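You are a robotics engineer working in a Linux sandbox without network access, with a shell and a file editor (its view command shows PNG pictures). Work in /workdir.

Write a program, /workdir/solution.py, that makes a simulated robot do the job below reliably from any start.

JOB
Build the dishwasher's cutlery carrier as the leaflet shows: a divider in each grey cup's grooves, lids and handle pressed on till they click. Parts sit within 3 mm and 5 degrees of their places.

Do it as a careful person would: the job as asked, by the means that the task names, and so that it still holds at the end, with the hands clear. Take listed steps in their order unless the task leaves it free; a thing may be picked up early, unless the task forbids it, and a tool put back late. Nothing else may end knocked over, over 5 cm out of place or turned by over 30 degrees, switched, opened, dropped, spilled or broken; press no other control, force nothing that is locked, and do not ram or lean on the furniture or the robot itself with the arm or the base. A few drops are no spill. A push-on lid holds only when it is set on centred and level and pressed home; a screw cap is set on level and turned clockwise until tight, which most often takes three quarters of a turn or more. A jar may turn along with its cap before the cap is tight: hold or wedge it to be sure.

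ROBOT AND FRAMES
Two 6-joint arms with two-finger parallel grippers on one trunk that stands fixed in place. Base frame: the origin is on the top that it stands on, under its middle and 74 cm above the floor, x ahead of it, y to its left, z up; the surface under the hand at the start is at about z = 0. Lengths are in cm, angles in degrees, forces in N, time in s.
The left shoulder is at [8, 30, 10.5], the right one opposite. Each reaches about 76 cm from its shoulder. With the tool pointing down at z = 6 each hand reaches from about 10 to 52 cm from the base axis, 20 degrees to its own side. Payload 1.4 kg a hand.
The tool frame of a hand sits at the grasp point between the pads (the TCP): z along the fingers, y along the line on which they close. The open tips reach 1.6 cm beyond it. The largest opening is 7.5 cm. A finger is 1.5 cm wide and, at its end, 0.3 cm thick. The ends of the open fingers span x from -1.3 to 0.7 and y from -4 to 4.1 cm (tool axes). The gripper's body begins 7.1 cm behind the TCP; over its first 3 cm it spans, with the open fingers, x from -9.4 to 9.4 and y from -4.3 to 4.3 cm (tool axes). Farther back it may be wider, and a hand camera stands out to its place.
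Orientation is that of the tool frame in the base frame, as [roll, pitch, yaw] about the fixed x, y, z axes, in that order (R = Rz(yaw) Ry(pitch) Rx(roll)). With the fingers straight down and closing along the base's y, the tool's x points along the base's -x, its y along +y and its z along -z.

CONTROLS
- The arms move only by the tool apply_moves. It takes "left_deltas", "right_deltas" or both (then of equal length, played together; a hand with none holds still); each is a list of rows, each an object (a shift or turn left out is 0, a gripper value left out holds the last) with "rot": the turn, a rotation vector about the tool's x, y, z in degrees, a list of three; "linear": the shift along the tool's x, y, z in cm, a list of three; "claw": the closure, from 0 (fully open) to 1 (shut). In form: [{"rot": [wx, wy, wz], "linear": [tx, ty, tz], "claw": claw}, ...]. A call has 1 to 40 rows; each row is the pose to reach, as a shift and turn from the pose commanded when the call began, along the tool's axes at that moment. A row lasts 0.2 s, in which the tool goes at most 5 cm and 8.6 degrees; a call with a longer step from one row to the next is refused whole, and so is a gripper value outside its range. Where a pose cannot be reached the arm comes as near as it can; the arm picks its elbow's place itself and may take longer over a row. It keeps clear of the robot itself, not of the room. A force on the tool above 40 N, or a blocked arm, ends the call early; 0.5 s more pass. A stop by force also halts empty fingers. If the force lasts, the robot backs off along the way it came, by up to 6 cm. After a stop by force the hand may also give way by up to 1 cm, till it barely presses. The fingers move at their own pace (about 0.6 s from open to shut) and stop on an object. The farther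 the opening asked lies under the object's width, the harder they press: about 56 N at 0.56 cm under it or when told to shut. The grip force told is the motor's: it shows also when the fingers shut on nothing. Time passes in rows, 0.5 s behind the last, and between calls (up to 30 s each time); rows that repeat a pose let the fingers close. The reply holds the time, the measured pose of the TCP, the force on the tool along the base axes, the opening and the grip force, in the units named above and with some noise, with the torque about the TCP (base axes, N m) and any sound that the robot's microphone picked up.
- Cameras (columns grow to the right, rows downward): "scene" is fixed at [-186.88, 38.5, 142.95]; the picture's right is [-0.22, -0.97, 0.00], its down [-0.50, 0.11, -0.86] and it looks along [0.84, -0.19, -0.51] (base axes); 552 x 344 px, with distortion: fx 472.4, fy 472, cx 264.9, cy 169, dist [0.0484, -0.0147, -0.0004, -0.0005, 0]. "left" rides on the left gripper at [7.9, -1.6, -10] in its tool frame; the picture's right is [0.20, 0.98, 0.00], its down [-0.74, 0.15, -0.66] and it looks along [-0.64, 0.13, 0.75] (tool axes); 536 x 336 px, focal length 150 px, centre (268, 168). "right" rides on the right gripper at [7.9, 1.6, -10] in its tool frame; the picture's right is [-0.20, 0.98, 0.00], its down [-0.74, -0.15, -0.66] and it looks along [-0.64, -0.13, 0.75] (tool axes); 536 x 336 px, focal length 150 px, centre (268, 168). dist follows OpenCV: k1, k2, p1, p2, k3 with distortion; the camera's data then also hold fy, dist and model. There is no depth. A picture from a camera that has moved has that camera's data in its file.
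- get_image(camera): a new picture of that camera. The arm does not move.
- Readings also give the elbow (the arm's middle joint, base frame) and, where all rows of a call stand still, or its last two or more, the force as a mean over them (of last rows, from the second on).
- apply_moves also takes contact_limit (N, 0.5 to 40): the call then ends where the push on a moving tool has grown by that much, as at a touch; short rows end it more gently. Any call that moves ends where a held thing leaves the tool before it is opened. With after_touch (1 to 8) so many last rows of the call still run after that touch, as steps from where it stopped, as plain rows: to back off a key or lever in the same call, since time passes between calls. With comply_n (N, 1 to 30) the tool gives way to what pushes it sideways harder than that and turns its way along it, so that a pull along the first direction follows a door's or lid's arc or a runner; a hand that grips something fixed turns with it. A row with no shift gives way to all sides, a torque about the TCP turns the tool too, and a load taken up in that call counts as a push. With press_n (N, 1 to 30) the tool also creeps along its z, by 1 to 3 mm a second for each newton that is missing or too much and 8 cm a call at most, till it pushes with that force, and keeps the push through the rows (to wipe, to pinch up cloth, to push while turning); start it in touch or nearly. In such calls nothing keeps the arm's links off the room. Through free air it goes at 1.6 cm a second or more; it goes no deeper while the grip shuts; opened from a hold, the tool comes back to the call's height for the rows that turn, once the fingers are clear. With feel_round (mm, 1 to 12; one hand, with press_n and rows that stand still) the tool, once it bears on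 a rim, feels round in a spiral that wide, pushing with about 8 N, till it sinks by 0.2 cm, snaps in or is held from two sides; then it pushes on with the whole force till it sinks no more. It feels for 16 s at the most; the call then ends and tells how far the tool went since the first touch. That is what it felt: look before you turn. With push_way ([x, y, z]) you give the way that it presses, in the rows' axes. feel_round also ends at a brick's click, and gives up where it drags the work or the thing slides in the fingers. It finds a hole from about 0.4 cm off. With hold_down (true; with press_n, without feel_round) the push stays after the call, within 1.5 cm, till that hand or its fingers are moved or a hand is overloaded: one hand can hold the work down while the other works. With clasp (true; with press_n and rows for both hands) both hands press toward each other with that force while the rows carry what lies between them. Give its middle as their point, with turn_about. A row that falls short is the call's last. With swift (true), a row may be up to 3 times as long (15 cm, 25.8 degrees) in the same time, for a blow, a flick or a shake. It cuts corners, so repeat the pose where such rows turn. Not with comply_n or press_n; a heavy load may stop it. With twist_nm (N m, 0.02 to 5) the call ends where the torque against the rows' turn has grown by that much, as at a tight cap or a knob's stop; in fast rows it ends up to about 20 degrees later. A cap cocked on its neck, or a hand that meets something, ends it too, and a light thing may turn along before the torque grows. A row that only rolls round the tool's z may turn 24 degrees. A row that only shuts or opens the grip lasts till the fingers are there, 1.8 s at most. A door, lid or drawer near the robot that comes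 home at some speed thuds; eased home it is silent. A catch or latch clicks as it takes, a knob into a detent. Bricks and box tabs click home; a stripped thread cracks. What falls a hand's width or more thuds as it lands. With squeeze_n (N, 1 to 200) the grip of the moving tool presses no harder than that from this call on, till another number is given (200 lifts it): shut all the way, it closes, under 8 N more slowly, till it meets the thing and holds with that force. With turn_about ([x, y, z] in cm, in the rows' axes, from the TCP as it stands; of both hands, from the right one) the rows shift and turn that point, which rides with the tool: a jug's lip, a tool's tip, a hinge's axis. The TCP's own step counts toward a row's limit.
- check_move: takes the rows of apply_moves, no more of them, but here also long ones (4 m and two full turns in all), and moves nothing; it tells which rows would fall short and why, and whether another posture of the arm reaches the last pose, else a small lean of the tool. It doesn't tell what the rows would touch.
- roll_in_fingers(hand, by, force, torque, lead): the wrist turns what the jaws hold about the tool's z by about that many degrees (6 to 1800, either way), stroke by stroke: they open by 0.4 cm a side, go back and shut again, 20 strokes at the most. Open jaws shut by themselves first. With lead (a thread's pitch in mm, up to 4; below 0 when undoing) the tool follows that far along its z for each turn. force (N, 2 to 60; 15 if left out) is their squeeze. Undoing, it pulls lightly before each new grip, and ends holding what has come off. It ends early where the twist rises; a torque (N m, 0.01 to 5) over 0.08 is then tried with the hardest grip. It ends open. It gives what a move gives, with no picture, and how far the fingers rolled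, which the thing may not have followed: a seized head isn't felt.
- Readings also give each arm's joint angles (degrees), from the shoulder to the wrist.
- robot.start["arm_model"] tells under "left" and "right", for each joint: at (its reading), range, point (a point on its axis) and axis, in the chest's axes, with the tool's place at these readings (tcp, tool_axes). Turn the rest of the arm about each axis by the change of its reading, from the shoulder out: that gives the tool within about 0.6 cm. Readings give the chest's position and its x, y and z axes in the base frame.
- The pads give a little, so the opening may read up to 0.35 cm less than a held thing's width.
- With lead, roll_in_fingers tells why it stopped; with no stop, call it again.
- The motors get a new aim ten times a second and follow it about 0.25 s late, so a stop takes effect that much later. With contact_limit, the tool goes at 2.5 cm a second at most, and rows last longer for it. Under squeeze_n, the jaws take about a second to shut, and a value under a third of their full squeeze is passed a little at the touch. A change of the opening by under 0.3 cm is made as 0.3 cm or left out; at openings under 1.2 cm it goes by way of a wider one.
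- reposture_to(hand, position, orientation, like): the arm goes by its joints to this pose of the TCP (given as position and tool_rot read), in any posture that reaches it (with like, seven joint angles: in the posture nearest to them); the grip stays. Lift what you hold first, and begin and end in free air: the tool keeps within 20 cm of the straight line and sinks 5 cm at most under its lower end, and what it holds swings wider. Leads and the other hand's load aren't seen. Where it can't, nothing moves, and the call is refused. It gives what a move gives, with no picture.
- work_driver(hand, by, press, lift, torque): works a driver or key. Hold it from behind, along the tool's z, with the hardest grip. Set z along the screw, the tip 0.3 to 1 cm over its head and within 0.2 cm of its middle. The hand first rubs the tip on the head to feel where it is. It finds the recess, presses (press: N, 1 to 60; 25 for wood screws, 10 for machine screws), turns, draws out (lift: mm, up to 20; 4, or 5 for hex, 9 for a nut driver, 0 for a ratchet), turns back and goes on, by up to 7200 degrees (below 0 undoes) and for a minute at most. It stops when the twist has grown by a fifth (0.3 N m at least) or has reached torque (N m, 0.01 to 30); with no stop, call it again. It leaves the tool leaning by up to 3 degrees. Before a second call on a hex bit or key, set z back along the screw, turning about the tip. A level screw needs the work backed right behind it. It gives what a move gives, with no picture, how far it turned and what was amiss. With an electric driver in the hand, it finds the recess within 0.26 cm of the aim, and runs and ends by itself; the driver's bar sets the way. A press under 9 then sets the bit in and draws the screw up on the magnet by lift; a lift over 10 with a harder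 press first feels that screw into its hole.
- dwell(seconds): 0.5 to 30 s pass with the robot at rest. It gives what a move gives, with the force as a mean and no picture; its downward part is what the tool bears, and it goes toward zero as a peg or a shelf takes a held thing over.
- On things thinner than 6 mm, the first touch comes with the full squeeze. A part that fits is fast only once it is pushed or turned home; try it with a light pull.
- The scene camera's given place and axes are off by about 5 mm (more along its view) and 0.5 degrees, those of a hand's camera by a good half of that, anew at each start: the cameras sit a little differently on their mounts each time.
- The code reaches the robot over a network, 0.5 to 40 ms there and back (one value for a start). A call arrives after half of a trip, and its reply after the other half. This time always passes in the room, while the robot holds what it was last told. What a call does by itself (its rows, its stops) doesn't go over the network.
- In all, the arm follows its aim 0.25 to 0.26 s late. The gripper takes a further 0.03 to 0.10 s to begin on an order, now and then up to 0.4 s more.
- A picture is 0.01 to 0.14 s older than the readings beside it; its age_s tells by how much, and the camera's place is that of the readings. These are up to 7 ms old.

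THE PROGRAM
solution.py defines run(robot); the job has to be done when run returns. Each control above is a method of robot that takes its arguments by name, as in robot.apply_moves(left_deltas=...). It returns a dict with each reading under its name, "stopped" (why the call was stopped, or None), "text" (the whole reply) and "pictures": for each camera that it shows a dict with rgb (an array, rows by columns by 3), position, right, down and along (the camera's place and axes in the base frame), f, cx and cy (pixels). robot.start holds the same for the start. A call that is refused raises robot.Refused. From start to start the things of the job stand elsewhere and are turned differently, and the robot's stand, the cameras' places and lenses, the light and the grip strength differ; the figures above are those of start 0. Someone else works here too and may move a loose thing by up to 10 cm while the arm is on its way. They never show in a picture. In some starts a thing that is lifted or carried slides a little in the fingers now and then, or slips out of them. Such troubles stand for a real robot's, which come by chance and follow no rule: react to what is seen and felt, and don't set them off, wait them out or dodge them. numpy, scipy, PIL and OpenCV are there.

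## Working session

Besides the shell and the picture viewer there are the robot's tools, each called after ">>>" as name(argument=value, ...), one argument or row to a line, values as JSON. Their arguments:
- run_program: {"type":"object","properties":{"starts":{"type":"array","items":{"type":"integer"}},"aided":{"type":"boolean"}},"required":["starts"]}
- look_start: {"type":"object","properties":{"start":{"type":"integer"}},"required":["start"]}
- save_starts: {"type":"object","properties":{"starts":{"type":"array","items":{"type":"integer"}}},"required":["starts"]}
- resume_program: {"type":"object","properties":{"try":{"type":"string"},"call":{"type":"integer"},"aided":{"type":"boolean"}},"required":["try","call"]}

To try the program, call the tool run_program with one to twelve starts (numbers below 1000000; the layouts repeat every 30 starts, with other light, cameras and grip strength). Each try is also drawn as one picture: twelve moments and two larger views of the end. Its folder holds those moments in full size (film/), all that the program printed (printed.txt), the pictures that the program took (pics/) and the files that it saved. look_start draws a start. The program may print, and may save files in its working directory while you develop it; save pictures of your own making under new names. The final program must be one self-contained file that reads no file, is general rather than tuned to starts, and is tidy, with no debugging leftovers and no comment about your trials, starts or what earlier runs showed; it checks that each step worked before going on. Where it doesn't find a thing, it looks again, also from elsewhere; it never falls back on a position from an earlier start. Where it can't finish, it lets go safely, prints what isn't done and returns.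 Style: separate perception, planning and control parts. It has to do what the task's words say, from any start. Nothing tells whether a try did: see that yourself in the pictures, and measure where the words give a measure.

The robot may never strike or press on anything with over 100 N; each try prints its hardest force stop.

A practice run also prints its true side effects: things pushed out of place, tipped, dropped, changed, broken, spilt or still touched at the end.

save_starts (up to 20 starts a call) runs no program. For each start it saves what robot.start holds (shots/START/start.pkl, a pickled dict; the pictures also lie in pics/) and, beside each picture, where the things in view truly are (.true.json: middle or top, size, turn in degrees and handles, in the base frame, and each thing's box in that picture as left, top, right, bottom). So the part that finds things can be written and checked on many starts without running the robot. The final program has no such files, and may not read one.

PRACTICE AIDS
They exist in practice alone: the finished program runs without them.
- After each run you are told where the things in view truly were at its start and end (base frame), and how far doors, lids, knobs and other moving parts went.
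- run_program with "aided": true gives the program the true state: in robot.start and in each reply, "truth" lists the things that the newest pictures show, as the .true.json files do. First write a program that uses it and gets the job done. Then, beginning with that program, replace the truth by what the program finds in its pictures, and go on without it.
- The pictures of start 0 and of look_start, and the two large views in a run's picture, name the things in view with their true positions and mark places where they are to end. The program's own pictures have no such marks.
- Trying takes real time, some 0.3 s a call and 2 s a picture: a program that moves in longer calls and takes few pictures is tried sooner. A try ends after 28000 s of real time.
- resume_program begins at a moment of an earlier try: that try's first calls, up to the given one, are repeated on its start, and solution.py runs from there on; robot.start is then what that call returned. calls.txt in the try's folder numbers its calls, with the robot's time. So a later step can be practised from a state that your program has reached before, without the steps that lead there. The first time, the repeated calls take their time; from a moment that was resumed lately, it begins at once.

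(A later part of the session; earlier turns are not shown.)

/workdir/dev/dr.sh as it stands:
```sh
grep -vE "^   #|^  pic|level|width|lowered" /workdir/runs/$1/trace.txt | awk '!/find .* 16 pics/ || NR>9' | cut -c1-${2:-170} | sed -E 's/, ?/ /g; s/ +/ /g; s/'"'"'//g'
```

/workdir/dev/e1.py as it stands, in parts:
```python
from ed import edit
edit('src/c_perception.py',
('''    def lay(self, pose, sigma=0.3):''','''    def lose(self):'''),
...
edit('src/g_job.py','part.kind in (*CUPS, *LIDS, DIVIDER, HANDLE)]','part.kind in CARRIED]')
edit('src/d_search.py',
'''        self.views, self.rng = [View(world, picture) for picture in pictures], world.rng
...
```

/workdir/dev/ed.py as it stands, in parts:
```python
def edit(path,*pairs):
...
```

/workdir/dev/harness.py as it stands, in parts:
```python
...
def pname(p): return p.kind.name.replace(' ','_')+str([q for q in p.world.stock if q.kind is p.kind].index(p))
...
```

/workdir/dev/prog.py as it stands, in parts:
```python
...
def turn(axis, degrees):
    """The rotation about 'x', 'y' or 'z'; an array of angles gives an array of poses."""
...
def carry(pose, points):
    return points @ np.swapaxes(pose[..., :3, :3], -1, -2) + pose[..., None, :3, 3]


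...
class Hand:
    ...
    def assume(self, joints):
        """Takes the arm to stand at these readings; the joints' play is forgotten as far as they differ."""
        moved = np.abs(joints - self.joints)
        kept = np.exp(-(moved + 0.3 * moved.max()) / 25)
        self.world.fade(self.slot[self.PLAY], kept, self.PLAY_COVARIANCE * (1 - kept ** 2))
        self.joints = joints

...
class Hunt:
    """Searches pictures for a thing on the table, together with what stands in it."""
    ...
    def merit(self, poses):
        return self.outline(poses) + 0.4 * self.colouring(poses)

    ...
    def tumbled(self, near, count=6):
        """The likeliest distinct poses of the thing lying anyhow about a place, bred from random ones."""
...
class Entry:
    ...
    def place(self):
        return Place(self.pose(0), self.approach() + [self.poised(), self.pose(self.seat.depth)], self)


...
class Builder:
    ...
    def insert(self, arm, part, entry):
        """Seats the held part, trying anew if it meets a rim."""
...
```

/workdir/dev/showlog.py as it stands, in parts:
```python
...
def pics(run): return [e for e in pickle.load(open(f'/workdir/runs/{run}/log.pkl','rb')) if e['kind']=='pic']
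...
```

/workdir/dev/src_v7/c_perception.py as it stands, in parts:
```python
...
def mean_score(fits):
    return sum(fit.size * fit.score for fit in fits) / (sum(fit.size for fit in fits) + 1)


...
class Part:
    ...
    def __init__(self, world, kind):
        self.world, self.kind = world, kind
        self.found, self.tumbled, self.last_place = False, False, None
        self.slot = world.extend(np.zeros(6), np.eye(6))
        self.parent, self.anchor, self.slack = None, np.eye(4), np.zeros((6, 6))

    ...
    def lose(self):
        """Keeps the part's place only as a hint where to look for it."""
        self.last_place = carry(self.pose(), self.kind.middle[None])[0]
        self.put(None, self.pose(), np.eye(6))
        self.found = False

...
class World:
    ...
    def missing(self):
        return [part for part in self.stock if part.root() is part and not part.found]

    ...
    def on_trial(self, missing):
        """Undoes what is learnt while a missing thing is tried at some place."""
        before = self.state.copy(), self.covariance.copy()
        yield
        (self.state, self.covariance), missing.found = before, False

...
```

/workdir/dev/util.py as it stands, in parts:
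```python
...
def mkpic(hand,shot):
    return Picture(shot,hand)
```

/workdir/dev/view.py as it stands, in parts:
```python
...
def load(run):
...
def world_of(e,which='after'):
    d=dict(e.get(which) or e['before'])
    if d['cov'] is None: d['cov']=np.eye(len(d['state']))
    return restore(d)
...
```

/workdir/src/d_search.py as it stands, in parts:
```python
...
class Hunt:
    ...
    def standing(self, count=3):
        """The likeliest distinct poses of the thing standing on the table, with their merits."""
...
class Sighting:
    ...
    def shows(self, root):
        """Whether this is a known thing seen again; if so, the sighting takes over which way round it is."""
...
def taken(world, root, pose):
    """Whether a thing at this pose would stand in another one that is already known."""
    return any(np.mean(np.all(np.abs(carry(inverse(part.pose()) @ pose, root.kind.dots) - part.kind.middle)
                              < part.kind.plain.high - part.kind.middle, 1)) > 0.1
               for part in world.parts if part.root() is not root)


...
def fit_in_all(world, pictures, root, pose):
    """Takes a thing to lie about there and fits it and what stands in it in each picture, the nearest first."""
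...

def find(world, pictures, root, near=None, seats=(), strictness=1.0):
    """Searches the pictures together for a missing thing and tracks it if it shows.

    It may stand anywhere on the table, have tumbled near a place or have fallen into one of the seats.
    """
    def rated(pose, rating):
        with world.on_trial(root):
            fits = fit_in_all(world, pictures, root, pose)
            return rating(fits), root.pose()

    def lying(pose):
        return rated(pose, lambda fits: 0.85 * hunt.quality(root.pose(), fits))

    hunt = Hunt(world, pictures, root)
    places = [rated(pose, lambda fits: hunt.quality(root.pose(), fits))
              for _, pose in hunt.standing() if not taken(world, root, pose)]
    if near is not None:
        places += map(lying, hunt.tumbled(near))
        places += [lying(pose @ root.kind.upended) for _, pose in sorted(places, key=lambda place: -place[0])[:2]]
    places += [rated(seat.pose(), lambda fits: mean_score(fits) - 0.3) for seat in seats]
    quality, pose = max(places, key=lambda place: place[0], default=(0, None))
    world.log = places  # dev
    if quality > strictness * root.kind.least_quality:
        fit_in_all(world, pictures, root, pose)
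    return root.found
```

```bash
cd /workdir && grep -h -A3 "drag" runs/020_start*/trace.txt | cut -c1-200; for s in 71 79; do echo == $s; bash dev/dr.sh 020_start$s 150 | grep -A8 "DROP divider"; done
```

```text
[123.9 #55] drag grey cup right 9.93 [23.68 11.37  3.22] [27.36  9.58  3.22] 51.20
   #56 t=135.3 r rows=14 {} [22.54  6.02 12.01] F [-1.  -1.6 -1.2] w 3.00 
  pic25 #57 t=135.3 r jump 0.23 0.19  grey_cup1:0.79/221/0.91 e=[ 0.02 -0.18 -0.03] 46.1 tilt 90.9/90 others 0.84 0.81 0.83 0.95 0.79
   #58 t=137.1 r rows=6 {} [22.37  6.86  8.28] F [-0.1 -0.6 -0.1] w 3.00 
--
[421.3 #226] drag divider right 7.26 [ 47.81 -47.6    0.14] [ 27.33 -44.78   0.14] 0.29
   #227 t=434.1 r rows=11 {} [ 48.88 -41.86   6.05] F [ 1.3 -0.4  0.6] w 3.00 
  pic95 #228 t=434.1 r jump 0.06 0.22  divider1:0.96/144/0.89 e=[-0.34 -0.21 -0.07] -0.7 tilt 90.1/90 others 0.81 0.88 0.79 0.82 0.73
   #229 t=435.9 r rows=6 {} [ 49.14 -42.99   2.62] F [-1.  -0.6  1.3] w 3.00 
--
[851.3 #468] drag handle right 6.68 [ 23.21 -10.29   0.43] [23.15 -8.71  0.43] 41.24
   #469 t=864.9 r rows=26 {} [ 21.03 -10.81  23.83] F [0.  2.2 1.3] w 3.04 
  pic188 #470 t=864.9 r jump 0.16 0.18  handle0:0.22/464/0.72 BAD e=[-14.39  23.93   8.2 ] 30.4 tilt 2.1/90 others 0.46 0.82 0.79 0.87 0.68
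[864.9 #470] SETBACK Setback('the handle is not where it was')
--
[856.9 #483] drag divider left 9.33 [17.11 -6.76 10.05] [23.89 15.25 10.05] 54.00
   #484 t=860.8 l rows=17 {} [18.66 -6.13 16.39] F [0.  1.6 0.5] w 3.01 head pan, tilt: [-7.9, 48.0]
  SLIP divider2 [-0.2   1.19 -0.5  16.45 -3.07 -9.55]
  pic197 #485 t=860.8 l jump 0.12 0.19  divider2:0.65/138/0.87 e=[-0.15 -6.56  4.72] -1.3 tilt 106.9/0 others 0.63 0.80 0.79 0.82 0.68
--
[1098.4 #588] drag divider right 7.53 [29.36 13.94 13.13] [16.91 19.48 13.13] 44.61
   #589 t=1103.8 r rows=24 {} [22.48  8.4  18.27] F [ 0.4  0.9 -0.1] w 3.01 head pan, tilt: [-7.9, 48.0]
  pic245 #590 t=1103.8 r jump 0.18 0.46  divider2:0.45/103/0.85 BAD e=[-0.39 -5.23  6.03] -89.6 tilt 115.4/0 others 0.70 0.70 0.76 0.79 0.72
[1103.8 #590] SETBACK Setback('the divider is not where it was')
--
[248.1 #126] drag green cup right 33.02 [ 48.99 -14.06   3.54] [46.6  -8.32  3.54] 3.01
   #127 t=261.7 r rows=19 {} [ 46.94 -20.29  11.98] F [1.2 0.4 0.7] w 3.01 
  pic52 #128 t=261.7 r jump 0.06 0.79  green_cup0:0.82/340/0.88 e=[ 1.17  0.38 -0.08] -0.1 tilt 90.1/90 others 0.69 0.63 0.74 0.65 0.64
   #129 t=263.6 r rows=6 {} [ 48.05 -19.69   8.24] F [0.2 0.7 0.6] w 3.01 
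--
[283.2 #141] drag green cup right 34.77 [47.45 -8.64  3.49] [47.01 -9.16  3.49] 9.75
   #142 t=295.8 r rows=17 {} [ 45.74 -14.75  12.4 ] F [1.4 0.6 1.3] w 3.01 
  pic59 #143 t=295.8 r jump 0.08 0.55  green_cup0:0.81/338/0.95 e=[1.08 0.35 0.01] 3.3 tilt 89.6/90 others 0.78 0.69 0.57 0.71 0.70
   #144 t=297.6 r rows=6 {} [ 46.96 -14.51   8.47] F [ 0.8 -0.8  0.3] w 3.01 
--
[323.6 #156] drag green cup right 34.67 [47.4  -8.87  3.57] [45.41 -7.84  3.57] 10.71
   #157 t=335.6 r rows=15 {} [ 45.94 -16.04  12.41] F [-1.  -0.1 -1.1] w 3.01 
  pic66 #158 t=335.6 r jump 0.19 0.28  green_cup0:0.77/428/0.97 e=[1.1  0.24 0.05] -2.1 tilt 90.3/90 others 0.75 0.73 0.69 0.62 0.68
   #159 t=337.4 r rows=6 {} [ 46.59 -14.77   8.43] F [0.3 0.9 0.3] w 3.01 
--
[358.2 #172] drag green cup right 35.22 [46.94 -8.14  3.56] [45.66 -7.9   3.56] 7.41
   #173 t=370.1 r rows=17 {} [ 45.69 -15.17  12.35] F [-3.4  0.  -1.4] w 3.01 
  pic73 #174 t=370.1 r jump 0.08 0.26  green_cup0:0.80/406/0.96 e=[ 1.05  0.26 -0.09] -1.0 tilt 90.2/90 others 0.76 0.73 0.63 0.69 0.69
   #175 t=371.9 r rows=6 {} [ 46.49 -14.35   8.44] F [-0.9 -1.2  0. ] w 3.01 
--
[394.7 #187] drag green cup right 24.26 [46.89 -8.1   3.49] [50.69 -8.81  3.49] 77.27
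   #188 t=404.8 r rows=10 {} [ 45.71 -15.19  12.31] F [1.5 0.2 0. ] w 3.01 
  pic80 #189 t=404.8 r jump 0.05 0.36  green_cup0:0.80/407/0.96 e=[ 1.13  0.34 -0.01] -0.7 tilt 90.2/90 others 0.71 0.72 0.65 0.70 0.68
   #190 t=406.7 r rows=6 {} [ 46.5  -14.25   8.49] F [0.1 0.1 1.6] w 3.01 
--
[428.2 #202] drag green cup right 28.35 [45.13 -5.39  3.68] [49.94 -9.39  3.68] 69.13
   #203 t=439.8 r rows=17 {} [ 43.81 -12.98  12.66] F [ 0.5 -0.4  1.5] w 3.01 
  pic87 #204 t=439.8 r jump 0.17 0.27  green_cup0:0.70/286/0.89 e=[ 1.07  0.21 -0.03] 0.5 tilt 89.2/89 others 0.64 0.64 0.58 0.61 0.40
   #205 t=442.0 r rows=7 {} [ 44.06 -11.67   8.55] F [2.7 0.8 0.6] w 3.01 
--
[463.1 #217] drag green cup right 41.02 [44.62 -5.58  3.58] [ 51.15 -12.96   3.58] 87.95
   #218 t=473.3 r rows=13 {} [ 43.29 -13.92  12.46] F [-0.3 -0.3 -1. ] w 3.01 
  pic94 #219 t=473.3 r jump 0.23 0.32  green_cup0:0.60/255/0.95 e=[1.02 0.25 0.06] 1.3 tilt 89.2/89 others 0.59 0.64 0.53 0.64 0.31!slotted_lid1/103/0.6
   #220 t=475.7 r rows=7 {} [ 43.12 -11.91   8.56] F [2.1 0.6 1.4] w 3.01 
--
[497.0 #233] drag green cup right 33.99 [44.82 -6.66  3.51] [48.94 -8.81  3.51] 54.83
   #234 t=507.9 r rows=14 {} [ 43.14 -14.68  12.62] F [0.5 0.4 0.8] w 3.01 
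  pic101 #235 t=507.9 r jump 0.10 0.31  green_cup0:0.63/257/0.97 e=[ 1.03  0.26 -0.  ] 3.7 tilt 89.1/90 others 0.57 0.60 0.54 0.63 0.30
   #236 t=510.3 r rows=7 {} [ 43.02 -13.07   8.55] F [-0.7 -0.3 -0.6] w 3.01 
--
[583.1 #267] drag green cup right 26.92 [44.95 -7.33  3.51] [ 51.26 -10.94   3.51] 73.05
   #268 t=593.5 r rows=11 {} [ 43.68 -15.56  12.18] F [ 3.2 -0.1  1.1] w 3.01 
  pic116 #269 t=593.5 r jump 0.09 0.21  green_cup0:0.64/254/0.95 e=[ 1.05  0.29 -0.11] -1.3 tilt 90.3/90 others 0.62 0.64 0.50 0.26 0.69
   #270 t=595.7 r rows=6 {} [ 43.75 -13.83   8.5 ] F [ 0.2 -0.3 -0.2] w 3.01 
--
[618.3 #282] drag green cup right 26.38 [45.18 -7.42  3.61] [47.98 -9.58  3.61] 62.80
   #283 t=629.0 r rows=15 {} [ 43.11 -15.13  12.34] F [-0.6  0.7 -0.9] w 3.01 
  pic123 #284 t=629.0 r jump 0.21 0.39  green_cup0:0.73/288/0.97 e=[ 1.08  0.25 -0.05] 0.6 tilt 89.9/90 others 0.55 0.63 0.37 0.60 0.33!slotted_lid2/100/0.6
   #285 t=631.1 r rows=7 {} [ 43.51 -13.52   8.41] F [3.2 0.9 0.3] w 3.01 
--
[280.7 #159] drag divider right 8.55 [ 29.93 -27.74   0.68] [ 34.46 -22.83   0.68] 57.89
   #160 t=290.1 r rows=17 {} [ 34.41 -28.89   7.47] F [0.8 0.1 0.5] w 2.99 
  pic61 #161 t=290.1 r jump 0.16 0.40  divider2:0.86/138/0.69 e=[-0.27  0.07  0.13] -0.3 tilt 86.7/93 others 0.00 0.66 0.78 0.82 0.00 0.79
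   #162 t=292.0 r rows=6 {} [ 33.95 -29.7    3.3 ] F [-0.3  0.  -0.5] w 2.99 
== 71
DROP divider 11 17
[284.6 #160] SETBACK Setback(the divider slipped out of the fingers)
 find divider2 False 3 pics [0.11 0.10 0.09 0.23 0.18 0.13 0.22 0.29 0.19 0.19 0.21 0.22 0.16] [ 42.45 -33.42] 
 find divider2 True 6 pics [0.27 0.14 0.15 0.22 0.48 0.27 0.29 0.31 0.13 0.50 0.51 0.30 0.09] [ 35.41 -15. ] 1
[317.1 #178] divider right cost 7.15 [-0. -0.19 2.93] None
[341.8 #188] hand over divider left 1.89 False [0. 0. 8.2] [31.86 -0.26 21.01]
[363.5 #200] divider left cost 1.44 [0.12 0.01 8.01] [1 1]
[391.2 #214] divider right cost 3.28 [0. 0. 8.2] [-1 1]
[424.2 #237] divider right cost 3.50 [0. 0. 8.2] [-1 1]
== 79
DROP divider 6 15
[265.7 #150] SETBACK Setback(the divider slipped out of the fingers)
 find divider2 True 3 pics [0.15 0.09 0.10 0.44 0.33 0.08 0.08 0.08 0.10 0.46 0.41 0.16 -0.18] [ 29.93 -27.74] 
[280.7 #159] drag divider right 8.55 [ 29.93 -27.74 0.68] [ 34.46 -22.83 0.68] 57.89
 find divider2 True 3 pics [0.14 0.17 0.11 0.62 0.57 0.13 0.00 0.19 0.00 0.63 0.63 0.22 -0.10] [ 29.9 -27.24] 
[312.7 #174] divider right cost 7.29 [ 0. -0.69 6.02] None
[328.0 #182] hand over divider left 5.06 False [ 0. -0. 0.7] [18.63 2.34 26.43]
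[351.9 #194] divider left cost 4.23 [ 0.2 -0. 0.81] [1 1]
[375.6 #207] mesh lid left cost 1.38 [0. 0. 2.8] [34. 12.]
```

```bash
cd /workdir && grep -l "drag" runs/020_start*/trace.txt; for s in 70 74 79 78; do echo == $s; grep -m1 -A12 "] drag" runs/020_start$s/trace.txt | cut -c1-210; bash dev/dr.sh 020_start$s 170 | grep -m1 -A4 "] drag"; done
```

```text
runs/020_start70/trace.txt
runs/020_start72/trace.txt
runs/020_start77/trace.txt
runs/020_start78/trace.txt
runs/020_start79/trace.txt
== 70
[123.9 #55] drag grey cup right 9.93 [23.68 11.37  3.22] [27.36  9.58  3.22] 51.20
   #56 t=135.3 r rows=14 {} [22.54  6.02 12.01] F [-1.  -1.6 -1.2] w 3.00 
  pic25 #57 t=135.3 r jump 0.23 0.19  grey_cup1:0.79/221/0.91 e=[ 0.02 -0.18 -0.03] 46.1 tilt 90.9/90 others 0.84 0.81 0.83 0.95 0.79
   #58 t=137.1 r rows=6 {} [22.37  6.86  8.28] F [-0.1 -0.6 -0.1] w 3.00 
   #59 t=142.2 r rows=22 {'contact_limit': 20} [22.82  7.66  7.61] F [1.4 0.  4.9] w 3.00 
   #60 t=143.1 r rows=2 {} [22.82  7.66  7.6 ] F [ 1.8 -1.1  3.3] w 3.00 
   #61 t=145.0 r rows=7 {} [22.76  7.61 11.99] F [ 0.  -0.2  0.2] w 3.00 
   #62 t=148.9 r rows=17 {} [ 24.19 -38.42  26.14] F [0.6 0.3 0.2] w 3.00 
   #64 t=154.0 l rows=21 {} [24.99 13.64 16.32] F [-0.1 -0.2  0.8] w 7.50 
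  pic27 #65 t=154.0 l jump 0.23 0.32  others 0.70 0.67 0.78 0.62 0.73 0.85
   #67 t=158.6 l rows=17 {} [17.02  4.91 16.11] F [ 0.  -0.7  0.4] w 7.50 
  pic29 #68 t=158.6 l jump 0.13 0.66  others 0.74 0.68 0.71 0.61 0.65 0.77
   #70 t=162.6 l rows=14 {} [30.85  3.47 16.92] F [-2.2  0.8 -1.1] w 7.50 
[123.9 #55] drag grey cup right 9.93 [23.68 11.37 3.22] [27.36 9.58 3.22] 51.20
 find grey_cup1 False 3 pics [0.12 0.14 0.11 0.12 0.07 0.14 0.12 0.12 0.10 0.15 0.16] [ 23.82 -22.88] 85 err - 4s
 find grey_cup1 True 6 pics [0.12 0.11 0.12 0.49 0.29 0.14 0.19 0.08 0.09 0.46 0.30 0.16] [20.55 2.64] -21 err [-0.14 -0.01] 8s
[178.8 #80] grey cup left cost 11.90 [-0.17 -4.35 10.1 ] None
[197.4 #88] grey cup left cost 0.49 [-0.72 -4.35 9.87] [28. 4.]
== 74
== 79
[280.7 #159] drag divider right 8.55 [ 29.93 -27.74   0.68] [ 34.46 -22.83   0.68] 57.89
   #160 t=290.1 r rows=17 {} [ 34.41 -28.89   7.47] F [0.8 0.1 0.5] w 2.99 
  pic61 #161 t=290.1 r jump 0.16 0.40  divider2:0.86/138/0.69 e=[-0.27  0.07  0.13] -0.3 tilt 86.7/93 others 0.00 0.66 0.78 0.82 0.00 0.79
   #162 t=292.0 r rows=6 {} [ 33.95 -29.7    3.3 ] F [-0.3  0.  -0.5] w 2.99 
   #163 t=297.2 r rows=23 {'contact_limit': 20} [ 35.48 -27.7    2.17] F [ 0.4 -1.   1. ] w 2.99 
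   #164 t=298.1 r rows=2 {} [ 35.47 -27.7    2.17] F [ 0.7 -0.5  1.3] w 2.99 
   #165 t=300.0 r rows=7 {} [ 36.09 -27.34   6.63] F [-0.7  1.2  0.5] w 2.99 
   #167 t=303.6 r rows=13 {} [ 45.14 -29.21  16.02] F [-2.2 -0.6 -2.2] w 2.99 
  pic63 #168 t=303.6 r jump 0.14 0.27  others 0.67 0.78 0.79 0.77 0.66 0.85
   #170 t=308.8 r rows=20 {} [ 31.84 -21.    16.87] F [0.7 0.7 0.3] w 2.99 
  pic65 #171 t=308.8 r jump 0.08 0.11  others 0.00 0.72 0.69 0.66 0.78 0.77
   #173 t=312.7 r rows=14 {} [ 34.71 -32.43  16.35] F [ 0.2  0.2 -0.6] w 2.99 
  pic67 #174 t=312.7 r jump 0.08 0.08  others 0.56 0.82 0.72 0.68 0.52 0.79
[280.7 #159] drag divider right 8.55 [ 29.93 -27.74 0.68] [ 34.46 -22.83 0.68] 57.89
 find divider2 True 3 pics [0.14 0.17 0.11 0.62 0.57 0.13 0.00 0.19 0.00 0.63 0.63 0.22 -0.10] [ 29.9 -27.24] -119 err [-0.2 -0.0
[312.7 #174] divider right cost 7.29 [ 0. -0.69 6.02] None
[328.0 #182] hand over divider left 5.06 False [ 0. -0. 0.7] [18.63 2.34 26.43]
[351.9 #194] divider left cost 4.23 [ 0.2 -0. 0.81] [1 1]
== 78
[248.1 #126] drag green cup right 33.02 [ 48.99 -14.06   3.54] [46.6  -8.32  3.54] 3.01
   #127 t=261.7 r rows=19 {} [ 46.94 -20.29  11.98] F [1.2 0.4 0.7] w 3.01 
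  pic52 #128 t=261.7 r jump 0.06 0.79  green_cup0:0.82/340/0.88 e=[ 1.17  0.38 -0.08] -0.1 tilt 90.1/90 others 0.69 0.63 0.74 0.65 0.64
   #129 t=263.6 r rows=6 {} [ 48.05 -19.69   8.24] F [0.2 0.7 0.6] w 3.01 
   #130 t=267.2 r rows=13 {'contact_limit': 20} [ 46.91 -14.41   7.79] F [ 0.6 -1.   3.3] w 3.01 
   #131 t=268.2 r rows=2 {} [ 46.91 -14.41   7.79] F [ 1.  -0.7  3.2] w 3.01 
   #132 t=270.1 r rows=7 {} [ 45.59 -14.94  11.88] F [-0.1 -0.4 -0.2] w 3.01 
   #134 t=274.3 r rows=16 {} [54.35 -6.54 18.85] F [1.1 0.2 0. ] w 3.01 
  pic54 #135 t=274.3 r jump 0.23 0.61  others 0.80 0.58 0.63 0.77 0.58 0.74
   #137 t=279.4 r rows=20 {} [ 44.15 -20.11  16.19] F [1.7 1.8 0.8] w 3.01 
  pic56 #138 t=279.4 r jump 0.17 0.04  others 0.66 0.67 0.68 0.63 0.69 0.66
   #140 t=283.2 r rows=14 {} [ 51.41 -15.03  16.51] F [-3.1 -1.2 -1.7] w 3.01 
  pic58 #141 t=283.2 r jump 0.13 0.25  others 0.63 0.74 0.75 0.36 0.70 0.62
[248.1 #126] drag green cup right 33.02 [ 48.99 -14.06 3.54] [46.6 -8.32 3.54] 3.01
 find green_cup0 True 3 pics [0.15 0.13 0.13 0.61 0.61 0.18 0.21 0.16 0.28 0.51 0.41 -0.04] [47.45 -8.64] -169 err [1.06 0.41] 4s
[283.2 #141] drag green cup right 34.77 [47.45 -8.64 3.49] [47.01 -9.16 3.49] 9.75
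 find green_cup0 True 3 pics [0.19 0.17 0.17 0.52 0.51 0.21 0.22 0.16 0.19 0.57 0.57 -0.03] [47.4 -8.87] -175 err [1.12 0.25] 5s
[323.6 #156] drag green cup right 34.67 [47.4 -8.87 3.57] [45.41 -7.84 3.57] 10.71
```

```bash
cd /workdir && grep -B3 -A16 "DROP handle" runs/020_start72/trace.txt | cut -c1-190; cat dev/t_find.py | head -60; cat dev/mv.py | head -40
```

```text
[676.5 #392] width 2.32
   #393 t=678.0 r rows=5 {} [ 31.14 -61.59  20.3 ] F [-0.1  1.  -2.4] w 2.32 
  pic146 #394 t=678.0 r jump 0.07 0.19  handle0:0.60/140/0.33 e=[-0.05  0.29 -0.03] -0.0 tilt 0.8/0 others 0.63 0.77 0.86 0.00 0.00
DROP handle 16 23
   #395 t=682.6 r rows=20 {} [ 30.72 -14.04  21.99] F [ 2.2 -0.5  1.7] w 3.00 
   #396 t=683.9 r rows=1 {} [ 30.71 -14.03  21.95] F [-0.7 -0.2 -0.9] w 0.00 
[683.9 #396] SETBACK Setback('the handle slipped out of the fingers')
   #398 t=688.0 r rows=15 {} [40.53 -4.74 16.61] F [-1.7 -2.  -2.2] w 0.00 
  pic148 #399 t=688.0 r jump 0.17 0.15  others 0.75 0.83 0.85 0.75 0.81 0.57
   #401 t=695.1 r rows=30 {} [28.65 -6.57 17.45] F [0.  0.5 1.4] w 0.00 
  pic150 #402 t=695.1 r jump 0.08 0.38  others 0.69 0.65 0.00 0.63 0.46 0.72
   #404 t=700.8 r rows=22 {} [ 34.12 -22.47  16.23] F [-1.3 -0.4 -1.8] w 0.00 
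  pic152 #405 t=700.8 r jump 0.10 0.45  others 0.63 0.67 0.49 0.73 0.49 0.71
  find handle0 True 3 pics ['0.06', '0.05', '0.07', '0.04', '0.06', '0.05', '0.07', '0.08', '0.03', '0.02', '0.03', '0.32'] [ 29.84 -62.8 ] -1 err [-0.35  0.15] 5s
[700.8 #405] handle right cost 2.83 [ 0.   0.  16.5] [-1  1]
   #406 t=709.9 r rows=17 {} [ 32.2  -60.38  19.24] F [ 0.7  0.1 -0.5] w 4.98 
  pic153 #407 t=709.9 r jump 0.11 0.27  handle0:0.36/108/0.61 BAD e=[ -6.65 -27.75   6.99] -68.2 tilt 8.1/90 others 0.64 0.88 0.80 0.00 0.00
[709.9 #407] SETBACK Setback('the handle is not where it was')
   #409 t=714.3 r rows=16 {} [ 33.71 -55.22  17.91] F [-1.6  1.  -1.3] w 4.98 
  pic155 #410 t=714.3 r jump 0.06 0.12  others 0.53 0.67 0.00 0.00 0.00 0.00
from t_feat import *
V=len(sys.argv)>2
def errs(w,T,lim=(.4,2.5)):
    r=''; E=[(p,*truth_of(p,T)) for p in w.parts]; m=np.median([(c-t['centre'])[:2] for p,t,c in E if t],0)
    for p,t,c in E:
        if t:
            d=np.linalg.norm((c-t['centre'])[:2]-m); a=((heading(p.pose())-t['yaw']+90)%180-90)
            if d>lim[0]+.4 or abs(a)>lim[1] or p.kind is LEAFLET: r+=f' {pname(p)} {(c-t["centre"])[:2]-m} {a:.0f}'
    return f'gauge {m}'+r
if __name__=='__main__':
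  for run in sys.argv[1].split(','):
    b,w,pics,T=setup(run); t0=time.time()
    calibrate(w,pics); t1=time.time(); a=f'{len(w.parts)} '
    if V:
        for k in (GREY_CUP,BLUE_LID,GREEN_LID,GREEN_CUP,FRAME): w.add(k)
    for root in w.missing():
        t2=time.time(); ok=find(w,pics,root)
        a+=f' {pname(root)}:'+','.join('%d'%(r[0]*100) for r in w.log)
        if V: print('   ',pname(root),ok,'%.0fs'%(time.time()-t2),[('%.2f'%r[0],np.round(r[2],2).tolist(),r[1][:2,3].round().tolist()) for r in w.log[:2]])
    t2=time.time(); sc=[]
    for p in pics:
        with w.as_in(p) as h: sc.append(np.median([f.score for f in w.track(h,p).values() if f.size>25] or [0]))
    print(run,'%.0f+%.0fs'%(t1-t0,t2-t1),a); print('    scores',''.join('%d'%(x*10) for x in sc),errs(w,T),'MISSING',[pname(p) for p in w.missing()],flush=True)
"""mv.py 'run:idx run:idx ...' cols : crops round the tumbled/held part"""
from view import *
ims=[];labs=[]
for item in sys.argv[1].split():
    run,i,*nm=item.split(':'); P=load(run); e=P[int(i)]; w=world_of(e); h=w.hands[e['h']]; pic=mkpic(h,e['pic'])
    parts=[p for p in w.stock if nm and pname(p)==nm[0]]
    c=pic.project(carry(inverse(h.camera())@parts[0].pose(),parts[0].kind.middle[None]))[0] if parts else np.array([268,130])
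    S=int(sys.argv[3]) if len(sys.argv)>3 else 2; R=int(sys.argv[4]) if len(sys.argv)>4 else 90
    x,y=int(np.clip(c[0],R,536-R)),int(np.clip(c[1],R*.8,336-R*.8))
    for p in parts: p.found=True
    ims.append(overlay(w,h,pic,S,parts=parts)[int(y-R*.8)*S:int(y+R*.8)*S,(x-R)*S:(x+R)*S]); labs.append(item[4:])
mont(ims,'/workdir/dev/m.png',int(sys.argv[2]),1,rot=False,labels=labs)
```

```bash
cd /workdir && cat dev/view.py | head -50; cat dev/cases.py | head -40; grep -n "find handle0" runs/020_start72/trace.txt | head -8 | cut -c1-60; grep -n "  pic" runs/020_start72/trace.txt | sed -n '/pic153/,/pic190/p' | cut -c1-40 | tr '\n' ';'
```

```text
"""view.py RUN 'indices' [cols] [scale] [crop x0,y0,x1,y1] ; overlay of the tracked models"""
from harness import *
def load(run):
    import glob
    d=glob.glob(f'/workdir/runs/{run}')[0]
    P=[e for e in pickle.load(open(d+'/log.pkl','rb')) if e['kind']=='pic']
    F=sorted(glob.glob(d+'/pics/*.png'),key=lambda f:int(os.path.basename(f).split('_')[0]))[-len(P):]
    class Lazy(dict):
        def __missing__(s,k): return cv2.imread(s['file'])[...,::-1].copy()
    for e,f in zip(P,F): e['pic']=Lazy(e['pic'],file=f)
    return P
def world_of(e,which='after'):
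    d=dict(e.get(which) or e['before'])
    if d['cov'] is None: d['cov']=np.eye(len(d['state']))
    return restore(d)
if __name__=='__main__':
    P=load(sys.argv[1]); idx=eval(sys.argv[2]); cols=int(sys.argv[3]) if len(sys.argv)>3 else 2; S=int(sys.argv[4]) if len(sys.argv)>4 else 2
    crop=eval(sys.argv[5]) if len(sys.argv)>5 else None; mode=sys.argv[6] if len(sys.argv)>6 else 'o'
    ims=[];labs=[]
    for i in idx:
        e=P[i]; w=world_of(e); h=w.hands[e['h']]; pic=mkpic(h,e['pic'])
        for m in mode:
            im=overlay(w,h,pic,S) if m=='o' else cv2.resize(np.ascontiguousarray((255*(pic.rgb[...,::-1]/255.)**.8).astype(np.uint8)),None,fx=S,fy=S,interpolation=cv2.INTER_CUBIC)
            if crop: im=im[crop[1]*S:crop[3]*S,crop[0]*S:crop[2]*S]
            ims.append(im); labs.append(f"{i} t={e['t']}")
    mont(ims,'/workdir/dev/m.png',cols,1,rot=False,labels=labs)
from view import *
def case(run,k,name,which='before'):
    e=load(run)[k]; w=world_of(e,which)
    for h in w.hands.values(): h.assume(parked_joints(h.sign)); h.opening=3
    for p in w.stock: p.found=True
    part=[p for p in w.stock if pname(p)==name][0]; part.tumbled=True
    return w,part
CASES=[('019_start70',76,'divider1'),('019_start74',105,'divider2'),('019_start74',126,'divider2'),('019_start78',46,'green_cup0'),('019_start73',63,'divider2')]
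if __name__=='__main__':
  for c in CASES:
    w,part=case(*c); P=part.pose(); print(c,'mid',carry(P,part.kind.middle[None])[0],'x',P[:3,0],'y',P[:3,1],'z',P[:3,2])
    for flip in [np.eye(4)]+[UPENDED]*(part.kind is DIVIDER):
        part.lay(P@flip); G=grips_of(part.kind)+makeshift_grips(part.kind); m=Mover(w,part,grips=G); pl=Place(part.pose()); rc=m.reach_costs(pl); J=m.postures(pl)
        rows=[]
        for k in np.nonzero(rc<np.inf)[0]:
            h,g=m.options[k]; R=m.rooms[h]; fr=h.frames(J[k]); cen,rad=arm_balls(fr); dots=carry(fr[-1],finger_dots(g.opening,g.width))
            body=min(R.gaps(cen,rad).min(),(cen[...,2]-rad).min()-.6); low=dots[...,2].min()
            if body>0.2 and low>-1.0: rows.append((R.gaps(dots).min(),R.gaps(carry(fr[-1],finger_dots(g.opening,g.width)-[0,0,1.2])).min(),low,g.width,*g.pose[:3,3],m.taking[k]))
        rows=np.array(sorted(rows,key=lambda r:-r[1])); print('  reach',(rc<np.inf).sum(),'body ok',len(rows)); print(rows[:3])
460:  find handle0 True 3 pics ['0.06', '0.05', '0.07', '0.0
471:  find handle0 False 3 pics ['0.00', '0.00', '0.00', '0.
478:  find handle0 False 6 pics ['0.00', '0.00', '0.00', '0.
496:  find handle0 False 14 pics ['0.00', '0.00', '0.00'] [ 
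514:  find handle0 False 22 pics ['0.00', '0.00', '0.00'] [ 
515:  find handle0 False 6 pics ['0.00', '0.00', '0.00', '0.
516:  find handle0 False 22 pics ['0.00', '0.00', '0.00'] [ 
524:  find handle0 True 3 pics ['0.01', '0.00', '0.00', '0.0
463:  pic153 #407 t=709.9 r jump 0.11 0.;466:  pic155 #410 t=714.3 r jump 0.06 0.;468:  pic157 #413 t=720.2 r jump 0.10 0.;470:  pic159 #416 t=722.8 r jump 0.10 0.;473:  pic161 #419 t=731.3 r jump 0.06 0.;475:  pic163 #422 t=734.8 r jump 0.08 0.;477:  pic165 #425 t=741.5 r jump 0.11 0.;481:  pic166 #428 t=757.9 l jump 0.00 0.;483:  pic167 #430 t=760.4 l jump 0.00 0.;485:  pic168 #432 t=762.8 l jump 0.08 0.;487:  pic169 #434 t=765.2 l jump 0.12 0.;489:  pic170 #436 t=768.2 l jump 0.06 0.;491:  pic171 #438 t=772.9 l jump 0.13 0.;493:  pic172 #440 t=775.7 l jump 0.00 0.;495:  pic173 #442 t=778.5 l jump 0.15 0.;499:  pic174 #445 t=790.3 r jump 0.08 0.;501:  pic175 #447 t=792.7 r jump 0.08 0.;503:  pic176 #449 t=795.2 r jump 0.13 0.;505:  pic177 #451 t=798.2 r jump 0.14 0.;507:  pic178 #453 t=801.2 r jump 0.13 0.;509:  pic179 #455 t=805.4 r jump 0.07 0.;511:  pic180 #457 t=808.0 r jump 0.04 0.;513:  pic181 #459 t=810.9 r jump 0.11 0.;519:  pic183 #462 t=837.3 r jump 0.29 0.;521:  pic185 #465 t=844.1 r jump 0.14 0.;523:  pic187 #468 t=851.3 r jump 0.11 0.;527:  pic188 #470 t=864.9 r jump 0.16 0.;530:  pic190 #473 t=868.3 r jump 0.08 0.;
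```

```bash
cd /workdir/dev && cat > t_wide.py <<'F'
from view import *
run,a,b,name,nx,ny=sys.argv[1],int(sys.argv[2]),int(sys.argv[3]),sys.argv[4],float(sys.argv[5]),float(sys.argv[6])
P=load(run); w=world_of(P[b],'before'); pics=[]
for e in P[a:b+1]:
    h=w.hands[e['h']]; j,o=e['before']['joints'][e['h']]; h.assume(j); h.opening=o; pics.append(mkpic(h,e['pic']))
root=[p for p in w.stock if pname(p)==name][0]; root.found=False; root.parent=None
hunt=Hunt(w,pics,root)
for k in range(7):
    near=np.array([nx,ny,0])+(k>0)*turn('z',60*k)[:3,0]*17
    t0=time.time(); poses=hunt.tumbled(near,2); m=hunt.merit(poses)
    print(near[:2],[(carry(p,root.kind.middle[None])[0].round(1).tolist(),round(float(x),2)) for p,x in zip(poses,m)],'%.0fs'%(time.time()-t0))
F
python3 t_wide.py 020_start72 166 181 handle0 30.7 -14
```

```text
[ 30.7 -14. ] [([44.5, -35.7, 10.6], 0.6), ([42.8, -36.2, 9.8], 0.59)] 13s
[39.2   0.72] [([52.5, -24.3, 15.3], 0.54), ([54.7, -19.0, 15.2], 0.53)] 13s
[22.2   0.72] [([18.9, -13.0, 17.5], 0.47), ([27.9, -6.8, 15.1], 0.46)] 13s
[ 13.7 -14. ] [([16.3, -13.0, 12.9], 0.47), ([17.8, -11.0, 14.6], 0.46)] 13s
[ 22.2  -28.72] [([36.2, -33.9, 1.6], 0.86), ([36.0, -33.5, 1.8], 0.85)] 13s
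[ 39.2  -28.72] [([36.8, -34.1, 1.6], 0.87), ([36.0, -33.6, 1.9], 0.84)] 13s
[ 47.7 -14. ] [([44.1, -36.0, 9.7], 0.62), ([43.5, -36.0, 10.4], 0.6)] 13s
```

```bash
cd /workdir && cp -r src dev/src_v8 && grep -n "last_place" src/*.py dev/*.py | cut -c1-120 && cat > /tmp/e.py <<'F'
import sys; sys.path.insert(0,'/workdir/dev')
from ed import edit
edit('src/c_perception.py',
 "self.found, self.tumbled, self.last_place = False, False, None","self.found, self.tumbled, self.hints = False, False, []",
 "        self.last_place = carry(self.pose(), self.kind.middle[None])[0]\n","        self.hints.append(carry(self.pose(), self.kind.middle[None])[0])\n")
edit('src/d_search.py',
 ("def find(world, pictures, root,","    return root.found\n"),
'''def likeliest_place(world, pictures, root):
    """Where a part may have tumbled to, in a wide circle round the place where it first went missing."""
    hunt = Hunt(world, pictures, root)
    centres = root.hints[0] + np.r_[np.zeros((1, 3)), 17 * turn("z", np.arange(0, 360, 60))[:, :3, 0]]
    poses = np.concatenate([hunt.tumbled(centre, 1) for centre in centres])
    return carry(poses[hunt.merit(poses).argmax()], root.kind.middle[None])[0]


def find(world, pictures, root, near=None, seats=(), strictness=1.0):
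    """Searches the pictures together for a missing thing and tracks it if it shows.

    It may stand anywhere on the table; near a given place, it may also have tumbled or fallen into one of the seats.
    """
    def rated(pose, weight=1.0, sunk=False):
        with world.on_trial(root):
            fits = fit_in_all(world, pictures, root, pose)
            return mean_score(fits) - 0.3 if sunk else weight * hunt.quality(root.pose(), fits), root.pose()

    hunt = Hunt(world, pictures, root)
    places = [rated(pose) for _, pose in hunt.standing() if not taken(world, root, pose)]
    if near is not None and root.kind in CARRIED:
        places += [rated(pose, 0.85) for pose in hunt.tumbled(near)]
        places += [rated(pose @ root.kind.upended, 0.85) for _, pose in sorted(places, key=lambda place: -place[0])[:2]]
        places += [rated(seat.pose(), sunk=seat.depth > GROOVE_DEPTH) for seat in seats]
    quality, pose = max(places, key=lambda place: place[0], default=(0, None))
    world.log = places  # dev
    if quality > strictness * root.kind.least_quality:
        fit_in_all(world, pictures, root, pose)
''')
F
sed -n 1,30p dev/ed.py
```

```text
src/c_perception.py:305:        self.found, self.tumbled, self.last_place = False, False, None
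src/c_perception.py:331:        self.last_place = carry(self.pose(), self.kind.middle[None])[0]
src/g_job.py:79:        near, pictures = root.last_place if root.kind in CARRIED else None, []
src/g_job.py:81:        for first in () if root.last_place is None else self.world.rng.uniform(0, 120) + np.array([0, 60
src/g_job.py:82:            pictures += self.look_round(root.last_place, first + np.array([0, 120, 240]))
dev/prog.py:696:        self.found, self.tumbled, self.last_place = False, False, None
dev/prog.py:722:        self.last_place = carry(self.pose(), self.kind.middle[None])[0]
dev/prog.py:1925:        near, pictures = root.last_place if root.kind in CARRIED else None, []
dev/prog.py:1927:        for first in () if root.last_place is None else self.world.rng.uniform(0, 120) + np.array([0, 6
dev/prog.py:1928:            pictures += self.look_round(root.last_place, first + np.array([0, 120, 240]))
dev/solution_018.py:688:        self.found, self.tumbled, self.last_place = False, False, None
dev/solution_018.py:714:        self.last_place = carry(self.pose(), self.kind.middle[None])[0]
dev/solution_018.py:1874:        near, pictures = root.last_place if root.kind in CARRIED else None, []
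dev/solution_018.py:1876:        for first in () if root.last_place is None else self.world.rng.uniform(0, 120) + np.arr
dev/solution_018.py:1877:            pictures += self.look_round(root.last_place, first + np.array([0, 120, 240]))
dev/t_rescue.py:7:    for p in b.world.stock: p.tumbled=False; p.last_place=None
def edit(path,*pairs):
    path='/workdir/'+path; s=open(path).read()
    for a,b in zip(pairs[::2],pairs[1::2]):
        if isinstance(a,tuple):
            assert s.count(a[0])==1,(path,'start',s.count(a[0]),a[0]); i=s.index(a[0]); j=s.index(a[1],i+1) if a[1] else len(s); s=s[:i]+b+s[j:]
        else:
            assert s.count(a)==1,(path,s.count(a),a); s=s.replace(a,b)
    open(path,'w').write(s)
```

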